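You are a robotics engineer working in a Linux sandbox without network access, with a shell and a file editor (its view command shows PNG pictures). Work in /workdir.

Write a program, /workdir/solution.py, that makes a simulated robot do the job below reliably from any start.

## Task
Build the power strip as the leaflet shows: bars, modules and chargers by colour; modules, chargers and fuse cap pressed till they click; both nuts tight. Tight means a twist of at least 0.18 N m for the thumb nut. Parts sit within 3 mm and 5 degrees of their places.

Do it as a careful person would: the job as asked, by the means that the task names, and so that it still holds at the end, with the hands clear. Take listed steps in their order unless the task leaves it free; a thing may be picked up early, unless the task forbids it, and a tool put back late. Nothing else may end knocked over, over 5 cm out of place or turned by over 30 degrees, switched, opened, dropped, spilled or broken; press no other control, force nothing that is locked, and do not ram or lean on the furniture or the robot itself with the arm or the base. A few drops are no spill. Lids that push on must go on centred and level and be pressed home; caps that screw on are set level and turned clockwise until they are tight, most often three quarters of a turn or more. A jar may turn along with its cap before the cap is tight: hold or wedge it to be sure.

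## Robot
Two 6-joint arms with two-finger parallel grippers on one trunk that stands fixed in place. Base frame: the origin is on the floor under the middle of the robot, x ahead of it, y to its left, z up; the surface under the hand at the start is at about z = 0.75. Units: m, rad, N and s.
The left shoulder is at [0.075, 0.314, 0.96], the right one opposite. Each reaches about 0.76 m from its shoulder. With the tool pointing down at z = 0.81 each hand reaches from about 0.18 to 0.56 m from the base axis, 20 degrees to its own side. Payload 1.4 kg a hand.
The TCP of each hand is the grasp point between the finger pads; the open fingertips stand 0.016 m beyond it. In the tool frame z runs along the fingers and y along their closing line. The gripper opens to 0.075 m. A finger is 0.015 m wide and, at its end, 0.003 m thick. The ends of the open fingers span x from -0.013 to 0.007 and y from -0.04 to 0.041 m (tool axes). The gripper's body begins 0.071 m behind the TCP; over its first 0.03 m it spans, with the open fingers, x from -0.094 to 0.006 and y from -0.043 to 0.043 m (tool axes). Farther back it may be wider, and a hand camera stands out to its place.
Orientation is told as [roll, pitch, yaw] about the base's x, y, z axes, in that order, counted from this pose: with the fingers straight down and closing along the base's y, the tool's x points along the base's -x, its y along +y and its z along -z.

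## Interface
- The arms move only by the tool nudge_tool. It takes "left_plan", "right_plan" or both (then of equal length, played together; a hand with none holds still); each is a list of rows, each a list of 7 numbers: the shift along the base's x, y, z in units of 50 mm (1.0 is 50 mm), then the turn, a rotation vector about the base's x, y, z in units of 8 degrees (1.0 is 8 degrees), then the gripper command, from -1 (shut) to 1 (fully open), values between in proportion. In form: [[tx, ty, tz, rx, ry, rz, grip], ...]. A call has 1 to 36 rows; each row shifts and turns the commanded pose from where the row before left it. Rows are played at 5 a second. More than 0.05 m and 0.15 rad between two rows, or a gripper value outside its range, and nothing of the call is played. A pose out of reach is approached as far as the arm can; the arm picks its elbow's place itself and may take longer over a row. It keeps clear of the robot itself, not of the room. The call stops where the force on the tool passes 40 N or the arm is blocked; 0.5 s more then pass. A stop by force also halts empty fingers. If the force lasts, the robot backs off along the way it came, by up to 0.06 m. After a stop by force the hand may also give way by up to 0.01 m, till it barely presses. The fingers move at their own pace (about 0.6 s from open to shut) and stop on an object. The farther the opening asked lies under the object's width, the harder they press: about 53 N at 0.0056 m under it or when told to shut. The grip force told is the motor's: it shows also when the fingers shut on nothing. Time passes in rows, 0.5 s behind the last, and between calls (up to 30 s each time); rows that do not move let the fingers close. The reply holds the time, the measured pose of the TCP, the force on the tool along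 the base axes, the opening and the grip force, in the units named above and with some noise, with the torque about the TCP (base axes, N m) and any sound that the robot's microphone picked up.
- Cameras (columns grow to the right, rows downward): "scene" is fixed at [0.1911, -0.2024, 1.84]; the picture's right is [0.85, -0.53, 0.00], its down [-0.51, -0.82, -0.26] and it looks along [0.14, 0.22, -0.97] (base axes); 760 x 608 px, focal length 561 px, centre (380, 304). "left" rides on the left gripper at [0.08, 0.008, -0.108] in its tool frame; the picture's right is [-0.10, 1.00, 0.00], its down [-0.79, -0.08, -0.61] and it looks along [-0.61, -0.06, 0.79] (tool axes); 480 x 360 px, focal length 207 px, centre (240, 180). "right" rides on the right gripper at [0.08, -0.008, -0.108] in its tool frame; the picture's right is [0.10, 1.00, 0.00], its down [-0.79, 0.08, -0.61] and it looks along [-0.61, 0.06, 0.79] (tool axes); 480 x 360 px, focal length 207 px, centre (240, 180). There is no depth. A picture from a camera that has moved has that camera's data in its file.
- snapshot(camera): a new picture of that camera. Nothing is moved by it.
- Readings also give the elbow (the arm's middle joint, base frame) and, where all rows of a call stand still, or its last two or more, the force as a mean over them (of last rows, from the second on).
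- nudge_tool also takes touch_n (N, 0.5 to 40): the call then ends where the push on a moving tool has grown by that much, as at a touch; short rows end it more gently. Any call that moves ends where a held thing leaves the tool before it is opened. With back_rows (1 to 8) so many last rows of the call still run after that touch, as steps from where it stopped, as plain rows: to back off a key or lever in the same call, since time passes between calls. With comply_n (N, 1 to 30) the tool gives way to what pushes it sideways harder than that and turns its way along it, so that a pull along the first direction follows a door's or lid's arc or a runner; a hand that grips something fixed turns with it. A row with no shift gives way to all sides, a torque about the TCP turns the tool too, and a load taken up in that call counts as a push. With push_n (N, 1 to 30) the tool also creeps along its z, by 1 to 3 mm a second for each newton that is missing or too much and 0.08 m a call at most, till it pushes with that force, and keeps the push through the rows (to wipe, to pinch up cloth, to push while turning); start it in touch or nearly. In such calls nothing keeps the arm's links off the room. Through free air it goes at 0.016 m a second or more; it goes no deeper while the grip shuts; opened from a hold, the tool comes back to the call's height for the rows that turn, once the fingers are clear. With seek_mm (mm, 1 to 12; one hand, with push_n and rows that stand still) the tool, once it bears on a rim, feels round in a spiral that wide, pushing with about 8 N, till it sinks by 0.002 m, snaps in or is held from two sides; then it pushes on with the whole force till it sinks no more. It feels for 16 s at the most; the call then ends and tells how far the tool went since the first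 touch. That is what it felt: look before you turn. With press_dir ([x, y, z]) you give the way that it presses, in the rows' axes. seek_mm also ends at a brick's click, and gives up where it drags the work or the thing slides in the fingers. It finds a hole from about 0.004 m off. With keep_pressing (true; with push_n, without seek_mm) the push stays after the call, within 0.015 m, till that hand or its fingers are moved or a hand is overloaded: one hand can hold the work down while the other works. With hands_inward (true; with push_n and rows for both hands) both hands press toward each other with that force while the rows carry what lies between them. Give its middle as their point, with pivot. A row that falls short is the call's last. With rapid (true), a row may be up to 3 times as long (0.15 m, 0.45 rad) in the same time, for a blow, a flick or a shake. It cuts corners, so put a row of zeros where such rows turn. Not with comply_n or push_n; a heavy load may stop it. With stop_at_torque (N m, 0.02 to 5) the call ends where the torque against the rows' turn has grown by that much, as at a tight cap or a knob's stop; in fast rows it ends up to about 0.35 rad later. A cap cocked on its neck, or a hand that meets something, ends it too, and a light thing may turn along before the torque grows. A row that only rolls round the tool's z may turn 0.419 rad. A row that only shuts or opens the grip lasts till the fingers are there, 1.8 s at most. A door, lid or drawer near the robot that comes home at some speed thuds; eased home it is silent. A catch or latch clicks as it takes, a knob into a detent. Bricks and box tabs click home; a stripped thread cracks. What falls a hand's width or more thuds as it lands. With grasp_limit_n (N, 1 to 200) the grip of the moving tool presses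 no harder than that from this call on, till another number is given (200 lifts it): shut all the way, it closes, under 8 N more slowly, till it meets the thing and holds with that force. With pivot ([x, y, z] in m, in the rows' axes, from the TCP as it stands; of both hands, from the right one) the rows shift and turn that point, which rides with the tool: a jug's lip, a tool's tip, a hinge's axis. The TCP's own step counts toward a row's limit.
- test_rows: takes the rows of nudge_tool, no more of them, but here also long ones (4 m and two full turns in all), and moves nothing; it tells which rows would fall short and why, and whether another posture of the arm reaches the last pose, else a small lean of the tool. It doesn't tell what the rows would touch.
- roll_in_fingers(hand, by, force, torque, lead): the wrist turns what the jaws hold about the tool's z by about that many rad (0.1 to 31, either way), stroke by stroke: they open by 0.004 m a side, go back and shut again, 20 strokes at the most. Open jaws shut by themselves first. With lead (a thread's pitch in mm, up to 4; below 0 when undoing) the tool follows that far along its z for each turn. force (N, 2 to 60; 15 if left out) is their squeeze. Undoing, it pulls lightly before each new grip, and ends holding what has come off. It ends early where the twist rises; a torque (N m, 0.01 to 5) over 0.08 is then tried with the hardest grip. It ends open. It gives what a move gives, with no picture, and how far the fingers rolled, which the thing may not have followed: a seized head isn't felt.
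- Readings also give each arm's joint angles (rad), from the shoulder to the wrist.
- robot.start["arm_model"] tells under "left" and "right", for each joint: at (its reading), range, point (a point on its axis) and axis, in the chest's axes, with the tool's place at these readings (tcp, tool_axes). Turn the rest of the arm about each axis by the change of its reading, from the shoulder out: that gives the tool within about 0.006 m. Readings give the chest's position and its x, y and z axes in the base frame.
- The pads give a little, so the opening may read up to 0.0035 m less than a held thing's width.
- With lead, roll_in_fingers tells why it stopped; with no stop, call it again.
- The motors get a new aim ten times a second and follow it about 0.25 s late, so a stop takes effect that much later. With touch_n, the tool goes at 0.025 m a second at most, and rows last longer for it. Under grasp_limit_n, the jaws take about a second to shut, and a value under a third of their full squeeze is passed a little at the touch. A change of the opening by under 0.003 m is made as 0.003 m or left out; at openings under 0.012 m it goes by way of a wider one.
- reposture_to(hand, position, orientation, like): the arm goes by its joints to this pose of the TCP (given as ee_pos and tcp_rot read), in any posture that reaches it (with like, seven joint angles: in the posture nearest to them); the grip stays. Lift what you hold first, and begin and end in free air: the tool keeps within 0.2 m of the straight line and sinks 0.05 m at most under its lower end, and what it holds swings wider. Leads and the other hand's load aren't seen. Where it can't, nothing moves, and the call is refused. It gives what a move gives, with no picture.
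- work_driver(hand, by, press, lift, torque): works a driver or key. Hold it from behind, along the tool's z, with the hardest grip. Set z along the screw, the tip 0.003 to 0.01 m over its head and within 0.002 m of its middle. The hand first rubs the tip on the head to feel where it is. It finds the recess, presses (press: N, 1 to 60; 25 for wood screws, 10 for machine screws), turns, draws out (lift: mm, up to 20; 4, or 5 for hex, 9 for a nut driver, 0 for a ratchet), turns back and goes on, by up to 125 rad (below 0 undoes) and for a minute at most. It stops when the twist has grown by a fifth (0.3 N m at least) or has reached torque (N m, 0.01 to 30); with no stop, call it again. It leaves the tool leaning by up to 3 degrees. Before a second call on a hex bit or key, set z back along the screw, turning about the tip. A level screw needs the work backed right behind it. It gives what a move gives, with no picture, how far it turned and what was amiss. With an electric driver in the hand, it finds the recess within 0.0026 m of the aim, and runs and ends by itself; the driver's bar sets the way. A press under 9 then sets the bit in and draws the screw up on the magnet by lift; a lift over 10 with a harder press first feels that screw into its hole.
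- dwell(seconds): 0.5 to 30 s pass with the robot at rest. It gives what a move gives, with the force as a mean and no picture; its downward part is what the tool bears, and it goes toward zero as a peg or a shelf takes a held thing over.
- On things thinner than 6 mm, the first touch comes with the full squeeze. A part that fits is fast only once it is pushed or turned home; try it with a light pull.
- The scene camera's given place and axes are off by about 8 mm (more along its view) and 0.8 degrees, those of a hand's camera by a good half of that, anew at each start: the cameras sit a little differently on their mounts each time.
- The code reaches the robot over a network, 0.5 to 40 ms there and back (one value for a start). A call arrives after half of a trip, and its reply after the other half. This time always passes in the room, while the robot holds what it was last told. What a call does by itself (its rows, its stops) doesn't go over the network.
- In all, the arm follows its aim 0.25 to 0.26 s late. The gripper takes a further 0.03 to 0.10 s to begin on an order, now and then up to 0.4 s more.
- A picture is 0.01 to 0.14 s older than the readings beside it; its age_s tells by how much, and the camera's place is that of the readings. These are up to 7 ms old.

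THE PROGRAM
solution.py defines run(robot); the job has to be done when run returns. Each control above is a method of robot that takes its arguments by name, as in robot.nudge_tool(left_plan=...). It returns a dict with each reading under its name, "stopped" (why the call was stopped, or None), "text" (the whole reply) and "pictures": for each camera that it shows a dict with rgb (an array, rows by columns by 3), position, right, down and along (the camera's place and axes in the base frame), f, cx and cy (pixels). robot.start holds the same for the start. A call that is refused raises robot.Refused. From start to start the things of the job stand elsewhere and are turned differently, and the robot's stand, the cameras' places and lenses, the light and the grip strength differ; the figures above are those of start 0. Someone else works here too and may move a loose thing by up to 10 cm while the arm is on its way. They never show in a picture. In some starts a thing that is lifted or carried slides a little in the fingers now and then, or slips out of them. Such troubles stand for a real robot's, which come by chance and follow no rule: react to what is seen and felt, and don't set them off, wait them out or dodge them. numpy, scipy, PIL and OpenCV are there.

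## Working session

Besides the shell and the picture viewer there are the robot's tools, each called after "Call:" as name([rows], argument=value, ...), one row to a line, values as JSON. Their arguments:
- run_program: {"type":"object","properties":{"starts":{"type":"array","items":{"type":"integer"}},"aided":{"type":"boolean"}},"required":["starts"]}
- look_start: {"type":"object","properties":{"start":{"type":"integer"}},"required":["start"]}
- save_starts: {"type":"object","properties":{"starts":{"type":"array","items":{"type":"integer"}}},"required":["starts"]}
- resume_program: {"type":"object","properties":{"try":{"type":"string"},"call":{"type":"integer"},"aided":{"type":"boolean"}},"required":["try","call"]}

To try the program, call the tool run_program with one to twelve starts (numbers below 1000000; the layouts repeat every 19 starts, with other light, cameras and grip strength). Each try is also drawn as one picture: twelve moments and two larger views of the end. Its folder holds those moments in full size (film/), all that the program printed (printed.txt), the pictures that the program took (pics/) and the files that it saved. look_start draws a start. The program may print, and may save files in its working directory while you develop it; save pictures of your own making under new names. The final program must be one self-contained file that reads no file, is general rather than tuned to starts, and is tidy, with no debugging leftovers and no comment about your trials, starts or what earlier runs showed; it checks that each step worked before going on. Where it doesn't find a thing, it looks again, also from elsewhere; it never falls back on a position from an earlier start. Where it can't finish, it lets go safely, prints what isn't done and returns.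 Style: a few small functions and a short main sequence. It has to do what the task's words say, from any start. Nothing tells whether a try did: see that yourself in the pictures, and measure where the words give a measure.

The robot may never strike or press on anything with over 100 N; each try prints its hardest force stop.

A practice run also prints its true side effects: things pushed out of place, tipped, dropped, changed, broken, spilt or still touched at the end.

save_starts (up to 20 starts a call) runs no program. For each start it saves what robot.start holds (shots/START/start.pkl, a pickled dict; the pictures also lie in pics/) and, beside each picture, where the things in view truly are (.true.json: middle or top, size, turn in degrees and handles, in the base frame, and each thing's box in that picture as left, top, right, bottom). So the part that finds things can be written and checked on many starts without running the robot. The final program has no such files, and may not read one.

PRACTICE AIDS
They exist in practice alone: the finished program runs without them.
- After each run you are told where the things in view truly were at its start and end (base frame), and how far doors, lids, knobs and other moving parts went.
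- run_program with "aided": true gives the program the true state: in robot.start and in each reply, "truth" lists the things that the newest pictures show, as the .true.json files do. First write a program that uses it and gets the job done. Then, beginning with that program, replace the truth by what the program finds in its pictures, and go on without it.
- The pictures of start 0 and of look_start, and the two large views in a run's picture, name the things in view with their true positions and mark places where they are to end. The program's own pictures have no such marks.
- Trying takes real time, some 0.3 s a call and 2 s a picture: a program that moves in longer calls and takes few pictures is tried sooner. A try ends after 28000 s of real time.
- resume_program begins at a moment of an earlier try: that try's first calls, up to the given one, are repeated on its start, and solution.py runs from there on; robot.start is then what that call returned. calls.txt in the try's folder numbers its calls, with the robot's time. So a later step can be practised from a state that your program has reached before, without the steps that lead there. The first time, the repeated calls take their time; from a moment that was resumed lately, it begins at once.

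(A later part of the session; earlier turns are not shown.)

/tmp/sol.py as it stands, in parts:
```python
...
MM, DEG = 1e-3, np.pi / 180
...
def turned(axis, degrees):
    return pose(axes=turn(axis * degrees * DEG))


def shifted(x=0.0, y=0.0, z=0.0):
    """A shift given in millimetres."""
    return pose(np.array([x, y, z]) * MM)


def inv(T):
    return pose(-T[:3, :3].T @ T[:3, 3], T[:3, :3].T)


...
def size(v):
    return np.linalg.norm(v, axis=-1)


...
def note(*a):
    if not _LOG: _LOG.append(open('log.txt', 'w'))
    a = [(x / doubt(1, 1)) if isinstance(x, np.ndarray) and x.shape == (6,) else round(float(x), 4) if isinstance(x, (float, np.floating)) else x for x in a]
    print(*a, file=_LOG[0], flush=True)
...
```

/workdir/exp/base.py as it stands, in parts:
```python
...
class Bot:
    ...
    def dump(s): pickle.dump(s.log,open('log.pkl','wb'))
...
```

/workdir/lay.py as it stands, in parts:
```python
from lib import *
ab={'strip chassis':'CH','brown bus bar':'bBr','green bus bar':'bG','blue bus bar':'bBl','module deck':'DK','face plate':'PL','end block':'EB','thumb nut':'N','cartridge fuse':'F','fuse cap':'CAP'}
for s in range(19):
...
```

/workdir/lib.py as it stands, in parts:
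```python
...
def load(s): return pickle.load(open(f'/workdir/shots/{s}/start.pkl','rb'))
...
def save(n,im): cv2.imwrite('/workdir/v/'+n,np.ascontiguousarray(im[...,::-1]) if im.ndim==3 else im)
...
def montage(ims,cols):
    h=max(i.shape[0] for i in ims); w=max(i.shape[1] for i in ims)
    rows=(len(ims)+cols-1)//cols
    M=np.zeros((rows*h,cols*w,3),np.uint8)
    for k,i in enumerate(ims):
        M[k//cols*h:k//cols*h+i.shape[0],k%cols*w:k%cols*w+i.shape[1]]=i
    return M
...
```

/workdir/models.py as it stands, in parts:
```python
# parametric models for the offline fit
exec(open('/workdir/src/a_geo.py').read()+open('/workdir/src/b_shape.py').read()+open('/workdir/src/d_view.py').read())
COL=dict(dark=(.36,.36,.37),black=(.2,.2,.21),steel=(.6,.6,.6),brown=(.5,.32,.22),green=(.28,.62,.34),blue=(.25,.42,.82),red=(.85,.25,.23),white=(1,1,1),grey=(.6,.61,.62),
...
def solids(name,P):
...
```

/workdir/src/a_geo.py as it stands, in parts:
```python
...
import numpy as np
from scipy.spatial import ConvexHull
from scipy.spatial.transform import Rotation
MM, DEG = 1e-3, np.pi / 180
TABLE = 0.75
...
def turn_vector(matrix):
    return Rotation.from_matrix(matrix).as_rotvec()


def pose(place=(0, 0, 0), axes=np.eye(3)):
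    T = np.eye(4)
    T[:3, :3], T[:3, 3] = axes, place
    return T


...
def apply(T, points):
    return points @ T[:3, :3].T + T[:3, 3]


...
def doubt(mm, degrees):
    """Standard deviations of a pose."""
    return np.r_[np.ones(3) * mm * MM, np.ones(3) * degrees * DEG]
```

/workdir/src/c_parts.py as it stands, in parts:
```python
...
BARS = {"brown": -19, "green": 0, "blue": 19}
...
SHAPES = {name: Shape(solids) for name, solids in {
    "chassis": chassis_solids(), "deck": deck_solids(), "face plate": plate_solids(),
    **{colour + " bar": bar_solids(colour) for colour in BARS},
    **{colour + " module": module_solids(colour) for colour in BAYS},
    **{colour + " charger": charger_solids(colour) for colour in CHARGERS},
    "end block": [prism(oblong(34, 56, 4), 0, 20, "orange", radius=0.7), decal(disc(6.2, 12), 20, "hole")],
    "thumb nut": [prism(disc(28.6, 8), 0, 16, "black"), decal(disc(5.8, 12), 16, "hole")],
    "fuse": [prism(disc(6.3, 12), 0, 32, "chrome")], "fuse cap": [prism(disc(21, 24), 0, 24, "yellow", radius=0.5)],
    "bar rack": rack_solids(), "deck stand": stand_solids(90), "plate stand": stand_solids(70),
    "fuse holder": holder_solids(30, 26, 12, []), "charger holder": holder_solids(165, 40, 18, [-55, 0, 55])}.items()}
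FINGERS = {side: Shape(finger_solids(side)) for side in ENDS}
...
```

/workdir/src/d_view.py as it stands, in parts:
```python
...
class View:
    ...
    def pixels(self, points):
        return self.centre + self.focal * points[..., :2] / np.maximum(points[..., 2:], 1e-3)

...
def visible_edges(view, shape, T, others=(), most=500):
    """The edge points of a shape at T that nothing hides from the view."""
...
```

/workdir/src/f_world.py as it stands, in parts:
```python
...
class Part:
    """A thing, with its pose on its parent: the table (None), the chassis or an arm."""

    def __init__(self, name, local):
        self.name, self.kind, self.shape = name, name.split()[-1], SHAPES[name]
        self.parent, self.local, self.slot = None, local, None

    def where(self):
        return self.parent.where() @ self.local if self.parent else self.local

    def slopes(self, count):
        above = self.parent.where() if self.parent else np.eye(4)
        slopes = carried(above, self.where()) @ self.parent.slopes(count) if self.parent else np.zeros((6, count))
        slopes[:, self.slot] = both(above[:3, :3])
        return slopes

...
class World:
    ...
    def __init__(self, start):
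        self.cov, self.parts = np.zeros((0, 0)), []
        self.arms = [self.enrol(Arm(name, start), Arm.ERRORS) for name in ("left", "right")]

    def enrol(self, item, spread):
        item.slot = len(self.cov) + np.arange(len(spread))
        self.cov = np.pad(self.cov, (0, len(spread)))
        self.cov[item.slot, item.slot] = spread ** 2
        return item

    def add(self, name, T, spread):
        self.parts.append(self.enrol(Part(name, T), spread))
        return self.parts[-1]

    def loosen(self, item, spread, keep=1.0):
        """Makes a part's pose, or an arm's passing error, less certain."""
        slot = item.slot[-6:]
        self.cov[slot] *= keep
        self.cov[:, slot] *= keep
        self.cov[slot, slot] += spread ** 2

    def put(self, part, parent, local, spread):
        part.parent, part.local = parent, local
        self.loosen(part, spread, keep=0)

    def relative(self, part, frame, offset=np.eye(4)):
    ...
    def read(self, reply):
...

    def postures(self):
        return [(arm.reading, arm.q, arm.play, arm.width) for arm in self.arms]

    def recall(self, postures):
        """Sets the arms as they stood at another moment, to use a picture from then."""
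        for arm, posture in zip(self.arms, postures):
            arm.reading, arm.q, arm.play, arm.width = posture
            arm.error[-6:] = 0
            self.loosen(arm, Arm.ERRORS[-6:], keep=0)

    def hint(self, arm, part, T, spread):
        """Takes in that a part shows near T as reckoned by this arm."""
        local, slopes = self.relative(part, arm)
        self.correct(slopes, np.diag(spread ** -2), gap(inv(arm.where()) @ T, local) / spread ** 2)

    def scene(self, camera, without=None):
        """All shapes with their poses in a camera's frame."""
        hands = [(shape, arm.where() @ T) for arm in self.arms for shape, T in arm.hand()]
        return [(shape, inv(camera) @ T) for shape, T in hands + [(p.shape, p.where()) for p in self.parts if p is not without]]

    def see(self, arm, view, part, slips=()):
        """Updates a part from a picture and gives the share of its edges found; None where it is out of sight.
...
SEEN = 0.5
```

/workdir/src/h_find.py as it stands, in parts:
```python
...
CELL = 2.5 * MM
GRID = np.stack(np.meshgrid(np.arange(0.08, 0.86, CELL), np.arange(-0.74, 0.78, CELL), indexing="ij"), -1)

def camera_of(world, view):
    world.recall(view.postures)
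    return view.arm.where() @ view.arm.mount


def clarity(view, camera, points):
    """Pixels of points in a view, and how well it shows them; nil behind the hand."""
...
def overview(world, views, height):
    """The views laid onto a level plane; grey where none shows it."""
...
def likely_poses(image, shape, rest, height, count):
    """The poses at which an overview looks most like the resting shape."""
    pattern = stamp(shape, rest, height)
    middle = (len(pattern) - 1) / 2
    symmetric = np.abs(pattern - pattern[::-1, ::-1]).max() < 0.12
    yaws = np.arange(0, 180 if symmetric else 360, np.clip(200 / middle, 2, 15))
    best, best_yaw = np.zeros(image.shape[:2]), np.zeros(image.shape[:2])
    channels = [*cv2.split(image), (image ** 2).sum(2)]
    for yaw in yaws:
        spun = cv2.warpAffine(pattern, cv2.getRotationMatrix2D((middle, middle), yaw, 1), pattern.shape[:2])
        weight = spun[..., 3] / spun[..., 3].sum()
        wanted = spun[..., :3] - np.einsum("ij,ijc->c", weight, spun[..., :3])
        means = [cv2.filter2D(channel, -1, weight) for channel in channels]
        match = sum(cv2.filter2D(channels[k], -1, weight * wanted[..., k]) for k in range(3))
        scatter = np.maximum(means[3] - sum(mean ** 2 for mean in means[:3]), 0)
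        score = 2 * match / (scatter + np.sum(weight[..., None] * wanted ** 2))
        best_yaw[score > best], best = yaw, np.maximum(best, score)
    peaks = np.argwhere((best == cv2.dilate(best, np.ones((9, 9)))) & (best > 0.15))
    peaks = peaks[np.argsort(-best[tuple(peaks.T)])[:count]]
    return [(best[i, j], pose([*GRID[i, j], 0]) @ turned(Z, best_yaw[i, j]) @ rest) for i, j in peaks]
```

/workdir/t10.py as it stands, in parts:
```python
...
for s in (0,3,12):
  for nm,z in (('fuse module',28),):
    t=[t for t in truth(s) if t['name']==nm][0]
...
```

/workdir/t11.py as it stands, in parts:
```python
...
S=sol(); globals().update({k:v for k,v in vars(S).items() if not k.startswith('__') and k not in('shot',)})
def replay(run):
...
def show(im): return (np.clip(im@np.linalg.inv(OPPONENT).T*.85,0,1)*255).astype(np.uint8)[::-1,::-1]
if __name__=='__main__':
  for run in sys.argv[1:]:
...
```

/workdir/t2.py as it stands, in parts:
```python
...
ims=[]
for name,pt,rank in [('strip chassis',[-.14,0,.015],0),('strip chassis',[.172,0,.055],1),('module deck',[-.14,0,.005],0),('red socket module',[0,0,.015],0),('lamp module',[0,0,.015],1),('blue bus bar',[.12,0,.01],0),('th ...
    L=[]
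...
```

```bash
cd /workdir && python3 - <<'E'
p='src/h_find.py'; s=open(p).read()
a=s.index('    yaws = np.arange(0, 180 if'); b=s.index('    peaks = np.argwhere')
s=s[:a]+'''    best, best_yaw = np.zeros((2, *image.shape[:2]), np.float32)
    spectra = fft.rfft2(np.roll([*cv2.split(image), (image ** 2).sum(2)], middle, (1, 2)))
    for yaw in np.arange(0, 180 if symmetric else 360, np.clip(240 / middle, 3, 15)):
        *wanted, weight = cv2.split(cv2.warpAffine(pattern, cv2.getRotationMatrix2D((middle, middle), yaw, 1), pattern.shape[:2]))
        weight /= weight.sum()
        wanted -= (wanted * weight).sum((1, 2), keepdims=True)
        means = fft.irfft2(spectra * fft.rfft2(weight, best.shape).conj())
        match = fft.irfft2((spectra[:3] * fft.rfft2(wanted * weight, best.shape).conj()).sum(0))
        score = 2 * match / (means[3] - (means[:3] ** 2).sum(0) + (weight * wanted ** 2).sum())
        best_yaw[score > best], best = yaw, np.maximum(best, score)
'''+s[b:]
s=s.replace("middle = (len(pattern) - 1) / 2","middle = len(pattern) // 2")
s=s.replace("np.arange(0.08, 0.86, CELL), np.arange(-0.74, 0.78, CELL)","0.08 + np.arange(320) * CELL, np.arange(600) * CELL - 0.73")
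open(p,'w').write(s)
p='src/a_geo.py'; s=open(p).read()
s=s.replace("from scipy.spatial import ConvexHull","from scipy import fft\nfrom scipy.spatial import ConvexHull")
open(p,'w').write(s)
E
cat > t12.py <<'E'
from t11 import *
S.note=lambda *a:None
NM={'strip chassis':'chassis','module deck':'deck','fuse module':'black module','lamp module':'grey module','usb module':'green module','cartridge fuse':'fuse'}
def nm(n): return NM.get(n,n.replace(' bus','').replace(' socket','').replace(' test',''))
def calib(run,verbose=True):
    w,views,tr=replay(run); ch=None; t0=time.time()
    for arm in w.arms:
        mine=[v for v in views if v.arm is arm]
        v=mine[7] if len(mine)<=11 else mine[10]
        c=likely_poses(overview(w,[v],TABLE+.006),SHAPES['chassis'],pose([0,0,TABLE]),TABLE+.006,2)
        T=c[0][1]
        ch=ch or w.add('chassis',T,doubt((50,50,.1),(.02,.02,20)))
        w.hint(arm,ch,T,doubt(7,4))
        sh=[]
        mine.sort(key=lambda u:(u is not v,-np.sqrt(clarity(u,camera_of(w,u),apply(T,ch.shape.corners))[1]).mean()))
        for u in mine:
            w.recall(u.postures); sh.append(w.see(arm,u,ch))
        if verbose: print(run,arm.name,[round(float(a),2) for a,_ in c],[None if x is None else round(float(x),2) for x in sh])
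    if verbose: print('  err',(ch.where()[:2,3]-tr[0]['centre'][:2])*1e3,round(turn_vector(ch.where()[:3,:3])[2]/DEG,1),tr[0]['yaw'],round(time.time()-t0,1))
    return w,views,tr
if __name__=='__main__':
    import glob
    for run in sys.argv[1:] or sorted(r[5:] for r in glob.glob('runs/00[78]_*')): calib(run)
E
export OMP_NUM_THREADS=1 OPENBLAS_NUM_THREADS=1; python3 t12.py
```

```text
007_start19 left [0.31, 0.27] [0.73, 0.73, 0.84, 0.78, 0.86, 0.83, 0.83, 0.8, 0.84, 0.84, 0.82, 0.88, 0.94, None, None]
007_start19 right [0.32, 0.3] [0.91, 0.89, 0.86, 0.84, 0.89, 0.8, 0.89, 0.78, 0.67, None, None, None, None, None, None]
  err [0.2 2.4] -86.9 -87.0 7.6
007_start20 left [0.75, 0.33] [0.82, 0.8, 0.76, 0.86, 0.88, 0.92, 0.78, 0.8, 0.77, 0.81, 0.9, 0.91, 0.88, 0.88, None]
007_start20 right [0.73, 0.35] [0.83, 0.81, 0.85, 0.78, 0.89, 0.7, 0.69, 0.93, 0.81, 0.85, 0.89, 0.7, 0.71, 0.73, 0.94]
  err [9.9 1.8] -87.0 -87.0 7.9
007_start22 left [0.71, 0.29] [0.82, 0.8, 0.84, 0.87, 0.74, 0.88, 0.89, 0.7, 0.9, 0.86, 0.87, 0.86, 0.7, 0.9, None]
007_start22 right [0.72, 0.29] [0.87, 0.83, 0.86, 0.88, 0.79, 0.92, 0.83, 0.68, 0.75, 0.99, 0.66, 0.64, 0.67, None, None]
  err [-1.1  1.6] -86.8 -87.0 8.2
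007_start26 left [0.28, 0.28] [0.7, 0.74, 0.84, 0.91, 0.83, 0.82, 0.85, 0.76, 0.87, 0.88, 0.89, 0.92, None, None, None]
007_start26 right [0.29, 0.28] [0.06, 0.07, None, 0.06, 0.04, 0.03, 0.04, 0.05, 0.02, 0.12, 0.0, 0.04, 0.13, None, 0.14]
  err [ 94.5 -54.3] 93.5 95.0 8.4
008_start24 left [0.73, 0.27] [0.79, 0.75, 0.8, 0.86, 0.91, 0.75, 0.6, 0.68, 0.69, None, None]
008_start24 right [0.72, 0.27] [0.81, 0.78, 0.85, 0.89, 0.71, 0.92, 0.79, 0.81, 0.74, 0.66, 0.8]
  err [14.9 -2.3] -87.2 -87.0 7.4
008_start25 left [0.59, 0.59] [0.82, 0.75, 0.85, 0.88, 0.83, 0.82, 0.83, 0.81, 0.88, 0.93, None]
008_start25 right [0.75, 0.35] [0.86, 0.82, 0.91, 0.87, 0.8, 0.83, 0.79, 0.97, 0.73, None, None]
  err [-4.6  3.7] -86.6 -87.0 7.4
008_start27 left [0.62, 0.29] [0.78, 0.83, 0.79, 0.87, 0.82, 0.91, 0.87, 0.85, None, None, None]
008_start27 right [0.57, 0.34] [0.87, 0.82, 0.78, 0.85, 0.87, 0.93, 0.83, 0.75, 1.0, 0.7, None]
  err [-3.7 -1.7] -88.5 -88.0 7.6
008_start28 left [0.7, 0.37] [0.8, 0.86, 0.76, 0.78, 0.87, 0.78, 0.96, 0.89, 0.79, 0.82, None]
008_start28 right [0.73, 0.26] [0.83, 0.82, 0.87, 0.86, 0.89, 0.85, 0.73, 0.74, 0.72, 0.89, None]
  err [ 8.6 -2.5] -87.3 -87.0 8.0
008_start29 left [0.67, 0.39] [0.81, 0.75, 0.88, 0.83, 0.82, 0.82, 0.87, 0.73, 0.81, 0.74, None]
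008_start29 right [0.54, 0.27] [0.82, 0.85, 0.82, 0.8, 0.9, 0.84, 0.73, 0.78, 0.92, None, None]
  err [5.8 0.5] -87.1 -87.0 7.5
008_start30 left [0.75, 0.48] [0.82, 0.73, 0.78, 0.9, 0.74, 0.88, 0.84, 0.8, 0.78, None, None]
008_start30 right [0.66, 0.26] [0.8, 0.84, 0.86, 0.87, 0.79, 0.91, 0.75, 0.79, 0.72, 0.72, None]
  err [3.2 1.3] -86.9 -87.0 7.3
008_start33 left [0.68, 0.3] [0.83, 0.79, 0.79, 0.88, 0.82, 0.91, 0.87, 0.82, 1.0, None, None]
008_start33 right [0.68, 0.36] [0.84, 0.8, 0.78, 0.85, 1.0, 0.84, 0.96, 0.77, 0.79, 0.77, None]
  err [-1.6  2.4] -87.0 -87.0 6.9
008_start36 left [0.48, 0.46] [0.75, 0.77, 0.75, 0.89, 0.82, 0.81, 0.9, 0.9, None, None, None]
008_start36 right [0.33, 0.29] [0.86, 0.84, 0.82, 0.9, 0.77, 0.85, 0.94, 0.77, 0.73, None, None]
  err [-0.4  3.8] -86.4 -87.0 6.8
008_start37 left [0.71, 0.37] [0.87, 0.78, 0.74, 0.87, 0.93, 0.81, 0.74, 0.9, 0.87, 0.9, None]
008_start37 right [0.73, 0.3] [0.83, 0.79, 0.9, 0.93, 0.91, 0.8, 0.76, 0.84, 0.76, 0.94, 0.85]
  err [ 8.2 -0.5] -86.9 -87.0 7.3
```

```bash
cd /workdir && python3 - <<'E'
p='src/f_world.py'; s=open(p).read()
s=s.replace('''    def postures(self):''','''    def saved(self):
        return self.cov.copy(), [arm.error.copy() for arm in self.arms], [(p, p.parent, p.local) for p in self.parts]

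    def restore(self, saved):
        self.cov, self.parts = saved[0].copy(), [part for part, _, _ in saved[2]]
        for arm, error in zip(self.arms, saved[1]):
            arm.error = error.copy()
        for part, parent, local in saved[2]:
            part.parent, part.local = parent, local

    def postures(self):''')
s=s.replace('''    def add(self, name, T, spread):
        self.parts.append(self.enrol(Part(name, T), spread))
        return self.parts[-1]
''','''    def add(self, name):
        return self.enrol(Part(name), np.zeros(6))
''')
s=s.replace('''        part.parent, part.local = parent, local
        self.loosen(part, spread, keep=0)
''','''        self.forget(part)
        self.parts.append(part)
        part.parent, part.local = parent, local
        self.loosen(part, spread, keep=0)

    def forget(self, part):
        self.parts = [other for other in self.parts if other is not part]
''')
s=s.replace("def __init__(self, name, local):","def __init__(self, name):").replace("None, local, None","None, np.eye(4), None")
open(p,'w').write(s)
p='src/h_find.py'; s=open(p).read()
s+='''def lying(shape, axes, height=0.0):
    """The pose of a shape so turned that rests this many millimetres over the table."""
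    return pose(Z * (TABLE + height * MM - apply(axes, shape.corners)[:, 2].min())) @ axes


def usual_rests(part):
    upright = np.eye(4)
    ways = {"deck": [(upright, 12)], "plate": [(upright, 12)], "fuse": [(upright, 3)],
            "bar": [(upright, 1.5), (turned(X, 90), 0)], "charger": [(upright, 2), (turned(Y, 90), 0)]}
    return [lying(part.shape, *way) for way in ways.get(part.kind, [(upright, 0)])]


def best_views(world, views, part):
    corners = apply(part.where(), part.shape.corners)
    return sorted(views, key=lambda view: -(clarity(view, camera_of(world, view), corners)[1] ** 0.2).mean())


def agreement(world, views, part, count):
    """Fits a part to the views that show it best, and gives the mean share of its edges found."""
    shares = []
    for view in best_views(world, views, part)[:count + 2]:
        world.recall(view.postures)
        share = world.see(view.arm, view, part)
        shares += [] if share is None else [share]
        if len(shares) == count or (len(shares) >= 2 and max(shares) < 0.35):
            break
    return sum(shares) / max(len(shares), min(2, len(views)))


def overlaps(world, part, T):
    middle = apply(T, part.shape.solids[0].mean(0))
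    inner = [(apply(inv(other.where()), middle), other.shape.solids[0]) for other in world.parts if other is not part]
    return any(((point > solid.min(0) + MM) & (point < solid.max(0) - MM)).all() for point, solid in inner)


def settle_on(world, views, part, guesses, spread):
    """Puts a part where the best of the guesses leads; it counts as not found if none fits the views."""
    world.forget(part)
    before = best = world.saved()
    record = SEEN
    for T in guesses:
        world.restore(before)
        world.put(part, None, T, spread)
        share = agreement(world, views, part, 3)
        note("guess", part.name, T[:3, 3] * 1e3, share)  #D
        if share > record:
            record, best = share, world.saved()
    world.restore(best)
    return part in world.parts


def discover(world, views, part, rests):
    guesses = []
    for rest in rests:
        height = apply(rest, part.shape.solids[0])[:, 2] @ np.full(len(part.shape.solids[0]), 1 / len(part.shape.solids[0])) + 2 * MM
        guesses += likely_poses(overview(world, views, height), part.shape, rest, height, 12)
    guesses = sorted([guess for guess in guesses if not overlaps(world, part, guess[1])], key=lambda guess: -guess[0])
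    note("discover", part.name, [round(float(g[0]), 2) for g in guesses[:8]])  #D
    guesses = [T for score, T in guesses[:6] if score > guesses[0][0] - 0.25]
    quarters = (0, 90) if part.kind == "module" else (0,)
    return settle_on(world, views, part, [T @ turned(Z, yaw) for T in guesses for yaw in quarters], lying_doubt(part, 4, 10))


def lying_doubt(part, mm, degrees):
    long = part.shape.high[0] > 0.06
    return doubt((mm, mm, 0.8), (0.4, 0.4, degrees / 4) if long else (1.5, 1.5, degrees))


'''
s=s.replace("apply(rest, part.shape.solids[0])[:, 2] @ np.full(len(part.shape.solids[0]), 1 / len(part.shape.solids[0])) + 2 * MM","apply(rest, part.shape.solids[0])[:, 2].mean() + 2 * MM")
open(p,'w').write(s)
E
cat > t12.py <<'E'
from t11 import *
LOG=[]
S.note=lambda *a:LOG.append(a)
NM={'strip chassis':'chassis','module deck':'deck','fuse module':'black module','lamp module':'grey module','usb module':'green module','cartridge fuse':'fuse'}
def nm(n): return NM.get(n,n.replace(' bus','').replace(' socket','').replace(' test',''))
def calib(run,verbose=True):
    w,views,tr=replay(run); ch=w.add('chassis'); t0=time.time()
    for arm in w.arms:
        mine=[v for v in views if v.arm is arm]
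        if len(mine)>11: mine=mine[3:]
        for v in mine[7::-1]:
            before=w.saved()
            T=likely_poses(overview(w,[v],TABLE+.006),SHAPES['chassis'],pose([0,0,TABLE]),TABLE+.006,1)[0][1]
            if ch not in w.parts: w.put(ch,None,T,doubt((50,50,.1),(.02,.02,20)))
            w.hint(arm,ch,T,doubt(7,4))
            if (w.see(arm,v,ch) or 0)>.55 and agreement(w,[u for u in mine if u is not v],ch,9)>.6: break
            w.restore(before)
    if verbose: print(run,'err',(ch.where()[:2,3]-tr[0]['centre'][:2])*1e3,round(turn_vector(ch.where()[:3,:3])[2]/DEG,1),tr[0]['yaw'],round(time.time()-t0,1))
    return w,views,tr
NAMES=['deck','face plate']+[c+' module' for c in ('red','blue','green','black','grey')]+['end block']*2+[c+' bar' for c in BARS]+['fuse cap','red charger','blue charger','charger holder','thumb nut','thumb nut','fuse holder','deck stand','plate stand','bar rack','white module','white charger']
def full(run,verbose=False):
    w,views,tr=calib(run); t0=time.time(); info={}
    for n in NAMES:
        p=w.add(n); LOG.clear(); t=time.time()
        ok=discover(w,views,p,usual_rests(p))
        g=[round(float(a[3]),2) for a in LOG if a[0]=='guess']
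        info[p]=([a[2][:4] for a in LOG if a[0]=='discover'],g,round(time.time()-t,1))
        if not ok: print('  MISSING',n,*info[p])
    off=w.parts[0].where()[:2,3]-tr[0]['centre'][:2]; print('  off',off*1e3,round(time.time()-t0))
    for p in w.parts[1:]:
        c=apply(p.where(),(p.shape.low+p.shape.high)/2)-[*off,0]
        m=sorted([t for t in tr if nm(t['name'])==p.name],key=lambda t:size(c-t['centre']))
        yaw=np.arctan2(p.where()[1,0],p.where()[0,0])/DEG
        e=(c-m[0]['centre'])*1e3 if m else None; ey=(yaw-m[0]['yaw']+90)%180-90 if m and p.kind not in('nut','cap','charger') else 0
        if verbose or (m and (size(e)>5 or abs(ey)>4)) or max(info[p][1])<.6: print('  ',p.name,c*1e3,e,round(ey),*info[p])
    pickle.dump((w,views,tr),open(f'/tmp/w_{run}.pkl','wb')) if [v.slopes.clear() for v in views] else 0
    return w,views,tr
if __name__=='__main__':
    import glob
    for run in sys.argv[1:] or sorted(r[5:] for r in glob.glob('runs/00[78]_*')): full(run,len(sys.argv)==2)
E
export OMP_NUM_THREADS=1 OPENBLAS_NUM_THREADS=1; python3 t12.py 008_start25; python3 -c "
from t11 import *
w,views,tr=pickle.load(open('/tmp/w_008_start25.pkl','rb'))
save('a.png',cv2.resize(show(overview(w,views,TABLE+.016)),None,fx=2.4,fy=2.4,interpolation=cv2.INTER_CUBIC))"
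```

```text
008_start25 err [-4.7  4.1] -86.5 -87.0 7.7
  MISSING charger holder [[0.55, 0.53, 0.49, 0.48]] [0.25, 0.08, 0.13, 0.06, 0.12, 0.13] 1.7
  MISSING plate stand [[0.47, 0.47, 0.46, 0.45]] [0.11, 0.15, 0.41, 0.2, 0.06, 0.0] 1.6
  MISSING white module [[0.6, 0.59, 0.57, 0.57]] [0.13, 0.14, 0.05, 0.07, 0.35, 0.43, 0.3, 0.29, 0.09, 0.09, 0.25, 0.21] 2.6
  MISSING white charger [[0.72, 0.66, 0.65, 0.65]] [0.19, 0.34, 0.21, 0.07, 0.3, 0.15] 2.1
  off [-4.   5.5] 47
   deck [ 559.1 -143.9  766.9] [2.1 0.1 0.9] 0 [[0.85, 0.42, 0.41, 0.41]] [0.64] 3.5
   face plate [321.2  14.7 763.8] [-1.8 -0.3 -0.2] 0 [[0.36, 0.29, 0.27, 0.27]] [0.89, 0.0, 0.0, 0.0, 0.0, 0.16] 2.8
   red module [449.8 285.7 763.4] [-2.2  0.7 -0.6] 1 [[0.84, 0.66, 0.63, 0.63]] [0.77, 0.87, 0.26, 0.29, 0.32, 0.33, 0.48, 0.47, 0.38, 0.4, 0.72, 0.74] 2.5
   blue module [285.5 272.7 763.9] [-3.5 -0.3 -0.1] 0 [[0.86, 0.61, 0.54, 0.51]] [0.83, 0.72] 0.8
   green module [305.  507.  764.2] [-3.   1.   0.2] 1 [[0.83, 0.79, 0.6, 0.59]] [0.65, 0.82, 0.7, 0.69, 0.31, 0.37, 0.49, 0.5] 1.9
   black module [352.9 341.6 765.6] [-3.1  0.6 -0.4] 0 [[0.89, 0.71, 0.63, 0.63]] [0.85, 0.72, 0.33, 0.31] 1.2
   grey module [385.2 265.5 765.7] [-2.8  0.5  0.7] 0 [[0.65, 0.63, 0.56, 0.55]] [0.32, 0.4, 0.85, 0.62, 0.11, 0.13, 0.29, 0.25, 0.18, 0.17, 0.27, 0.28] 2.3
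   end block [ 454.9 -488.3  759.6] [ 3.9 -3.3 -0.4] 1 [[0.85, 0.84, 0.64, 0.62]] [0.97, 0.92, 0.16, 0.52] 1.1
   end block [ 305.3 -223.6  759.8] [ 0.3 -0.6 -0.2] 0 [[0.84, 0.64, 0.62, 0.59]] [0.91, 0.13, 0.53, 0.42] 1.1
   brown bar [607.  212.8 760.5] [61.   0.8 -0.5] -1 [[0.8, 0.7, 0.64, 0.59]] [0.59, 0.9, 0.33, 0.3, 0.12, 0.83] 3.3
   green bar [606.9 212.8 760.5] [0.9 1.8 1.5] 0 [[0.85, 0.77, 0.55, 0.54]] [0.8, 0.87] 2.5
   blue bar [607.8 213.5 760.4] [94.8  3.5 -0.6] -2 [[0.75, 0.57, 0.54, 0.53]] [0.73, 0.64, 0.54, 0.54, 0.3, 0.48] 3.6
   fuse cap [461.7 438.5 761.6] None 0 [[0.9, 0.56, 0.55, 0.51]] [0.95] 0.7
   red charger [ 419.6 -258.1  781.7] None 0 [[0.77, 0.75, 0.75, 0.74]] [0.53, 0.46, 0.47, 0.5, 0.34, 0.74] 2.3
   blue charger [276.9 268.4 760.4] None 0 [[0.78, 0.78, 0.77, 0.76]] [0.49, 0.47, 0.57, 0.39, 0.59, 0.09] 2.2
   thumb nut [ 310.7 -305.4  757.8] [ 0.7 -1.4 -0.2] 0 [[0.94, 0.93, 0.68, 0.67]] [0.85, 0.86] 0.8
   thumb nut [ 532.7 -382.2  758.4] [ 3.7 -2.2  0.4] 0 [[0.94, 0.68, 0.67, 0.64]] [0.85] 0.6
   fuse holder [445.2 358.4 755.6] None 0 [[0.69, 0.68, 0.68, 0.67]] [0.82, 0.47, 0.2, 0.37, 0.31, 0.0] 1.2
   deck stand [ 204.9 -229.5  756.2] None 0 [[0.45, 0.43, 0.38, 0.38]] [0.37, 0.18, 0.59, 0.4, 0.35, 0.43] 2.0
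   bar rack [545.6 213.7 754.4] None 0 [[0.49, 0.46, 0.41, 0.37]] [0.28, 0.04, 0.81, 0.55, 0.43, 0.32] 2.4
```

View /workdir/v/a.png

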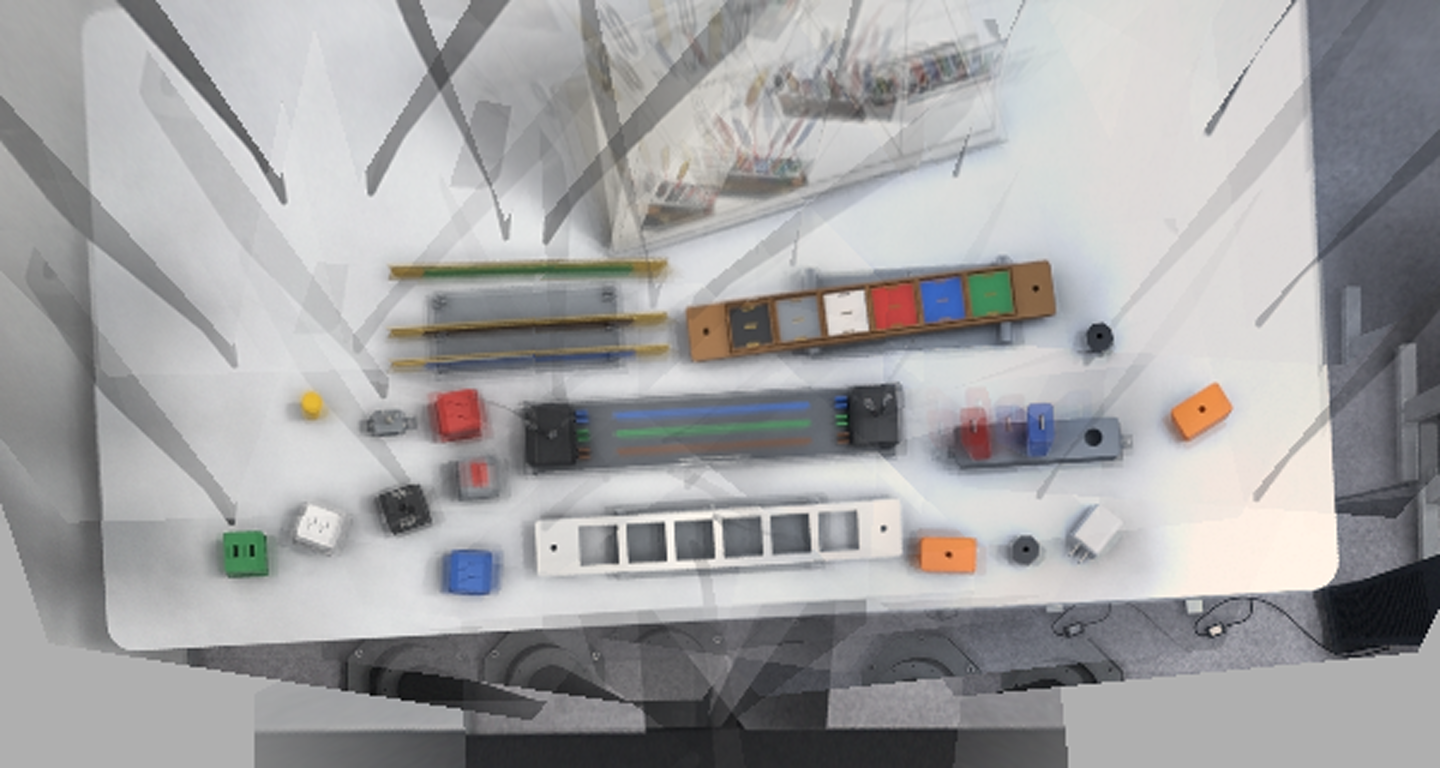

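```bash
cd /workdir && cat > t13.py <<'E'
from t11 import *
def overlay(w,v,T,half=45,sc=5,parts=None,rgb=None):
    C=camera_of(w,v); c=v.pixels(apply(inv(C),T)); x0,y0=np.round(c-half).astype(int)
    im=(np.clip(v.rgb*.85,0,1)**.8*255).astype(np.uint8)
    im=cv2.warpAffine(im,np.float32([[sc,0,-x0*sc],[0,sc,-y0*sc]]),(2*half*sc,2*half*sc),flags=cv2.INTER_CUBIC)
    for p in parts or w.parts:
        L=inv(C)@p.where(); e=visible_edges(v,p.shape,L,w.scene(C,p))
        for u in (v.pixels(apply(L,e.points))-[x0,y0])*sc: cv2.circle(im,tuple(np.round(u*8).astype(int)),6,(255,0,255),-1,cv2.LINE_AA,3)
    return im
if __name__=='__main__':
    w,views,tr=pickle.load(open('/tmp/w_008_start25.pkl','rb'))
    rc=[p for p in w.parts if p.name=='red charger'][0]
    h=w.add('charger holder'); T=pose([*rc.where()[:2,3],TABLE])@turned(Z,-86.5)@shifted(55); w.put(h,None,T,doubt(1,1))
    fh=[p for p in w.parts if p.name=='fuse holder'][0]
    f=w.add('fuse'); w.put(f,None,fh.where()@shifted(z=3),doubt(1,1))
    ims=[overlay(w,v,T[:3,3],75,3) for v in best_views(w,views,h)[:3]]+[overlay(w,v,fh.where()[:3,3]+[0,0,.01],28,8) for v in best_views(w,views,fh)[:3]]
    save('a.png',montage(ims,3))
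E
python3 t13.py
```

```text
(no output)
```

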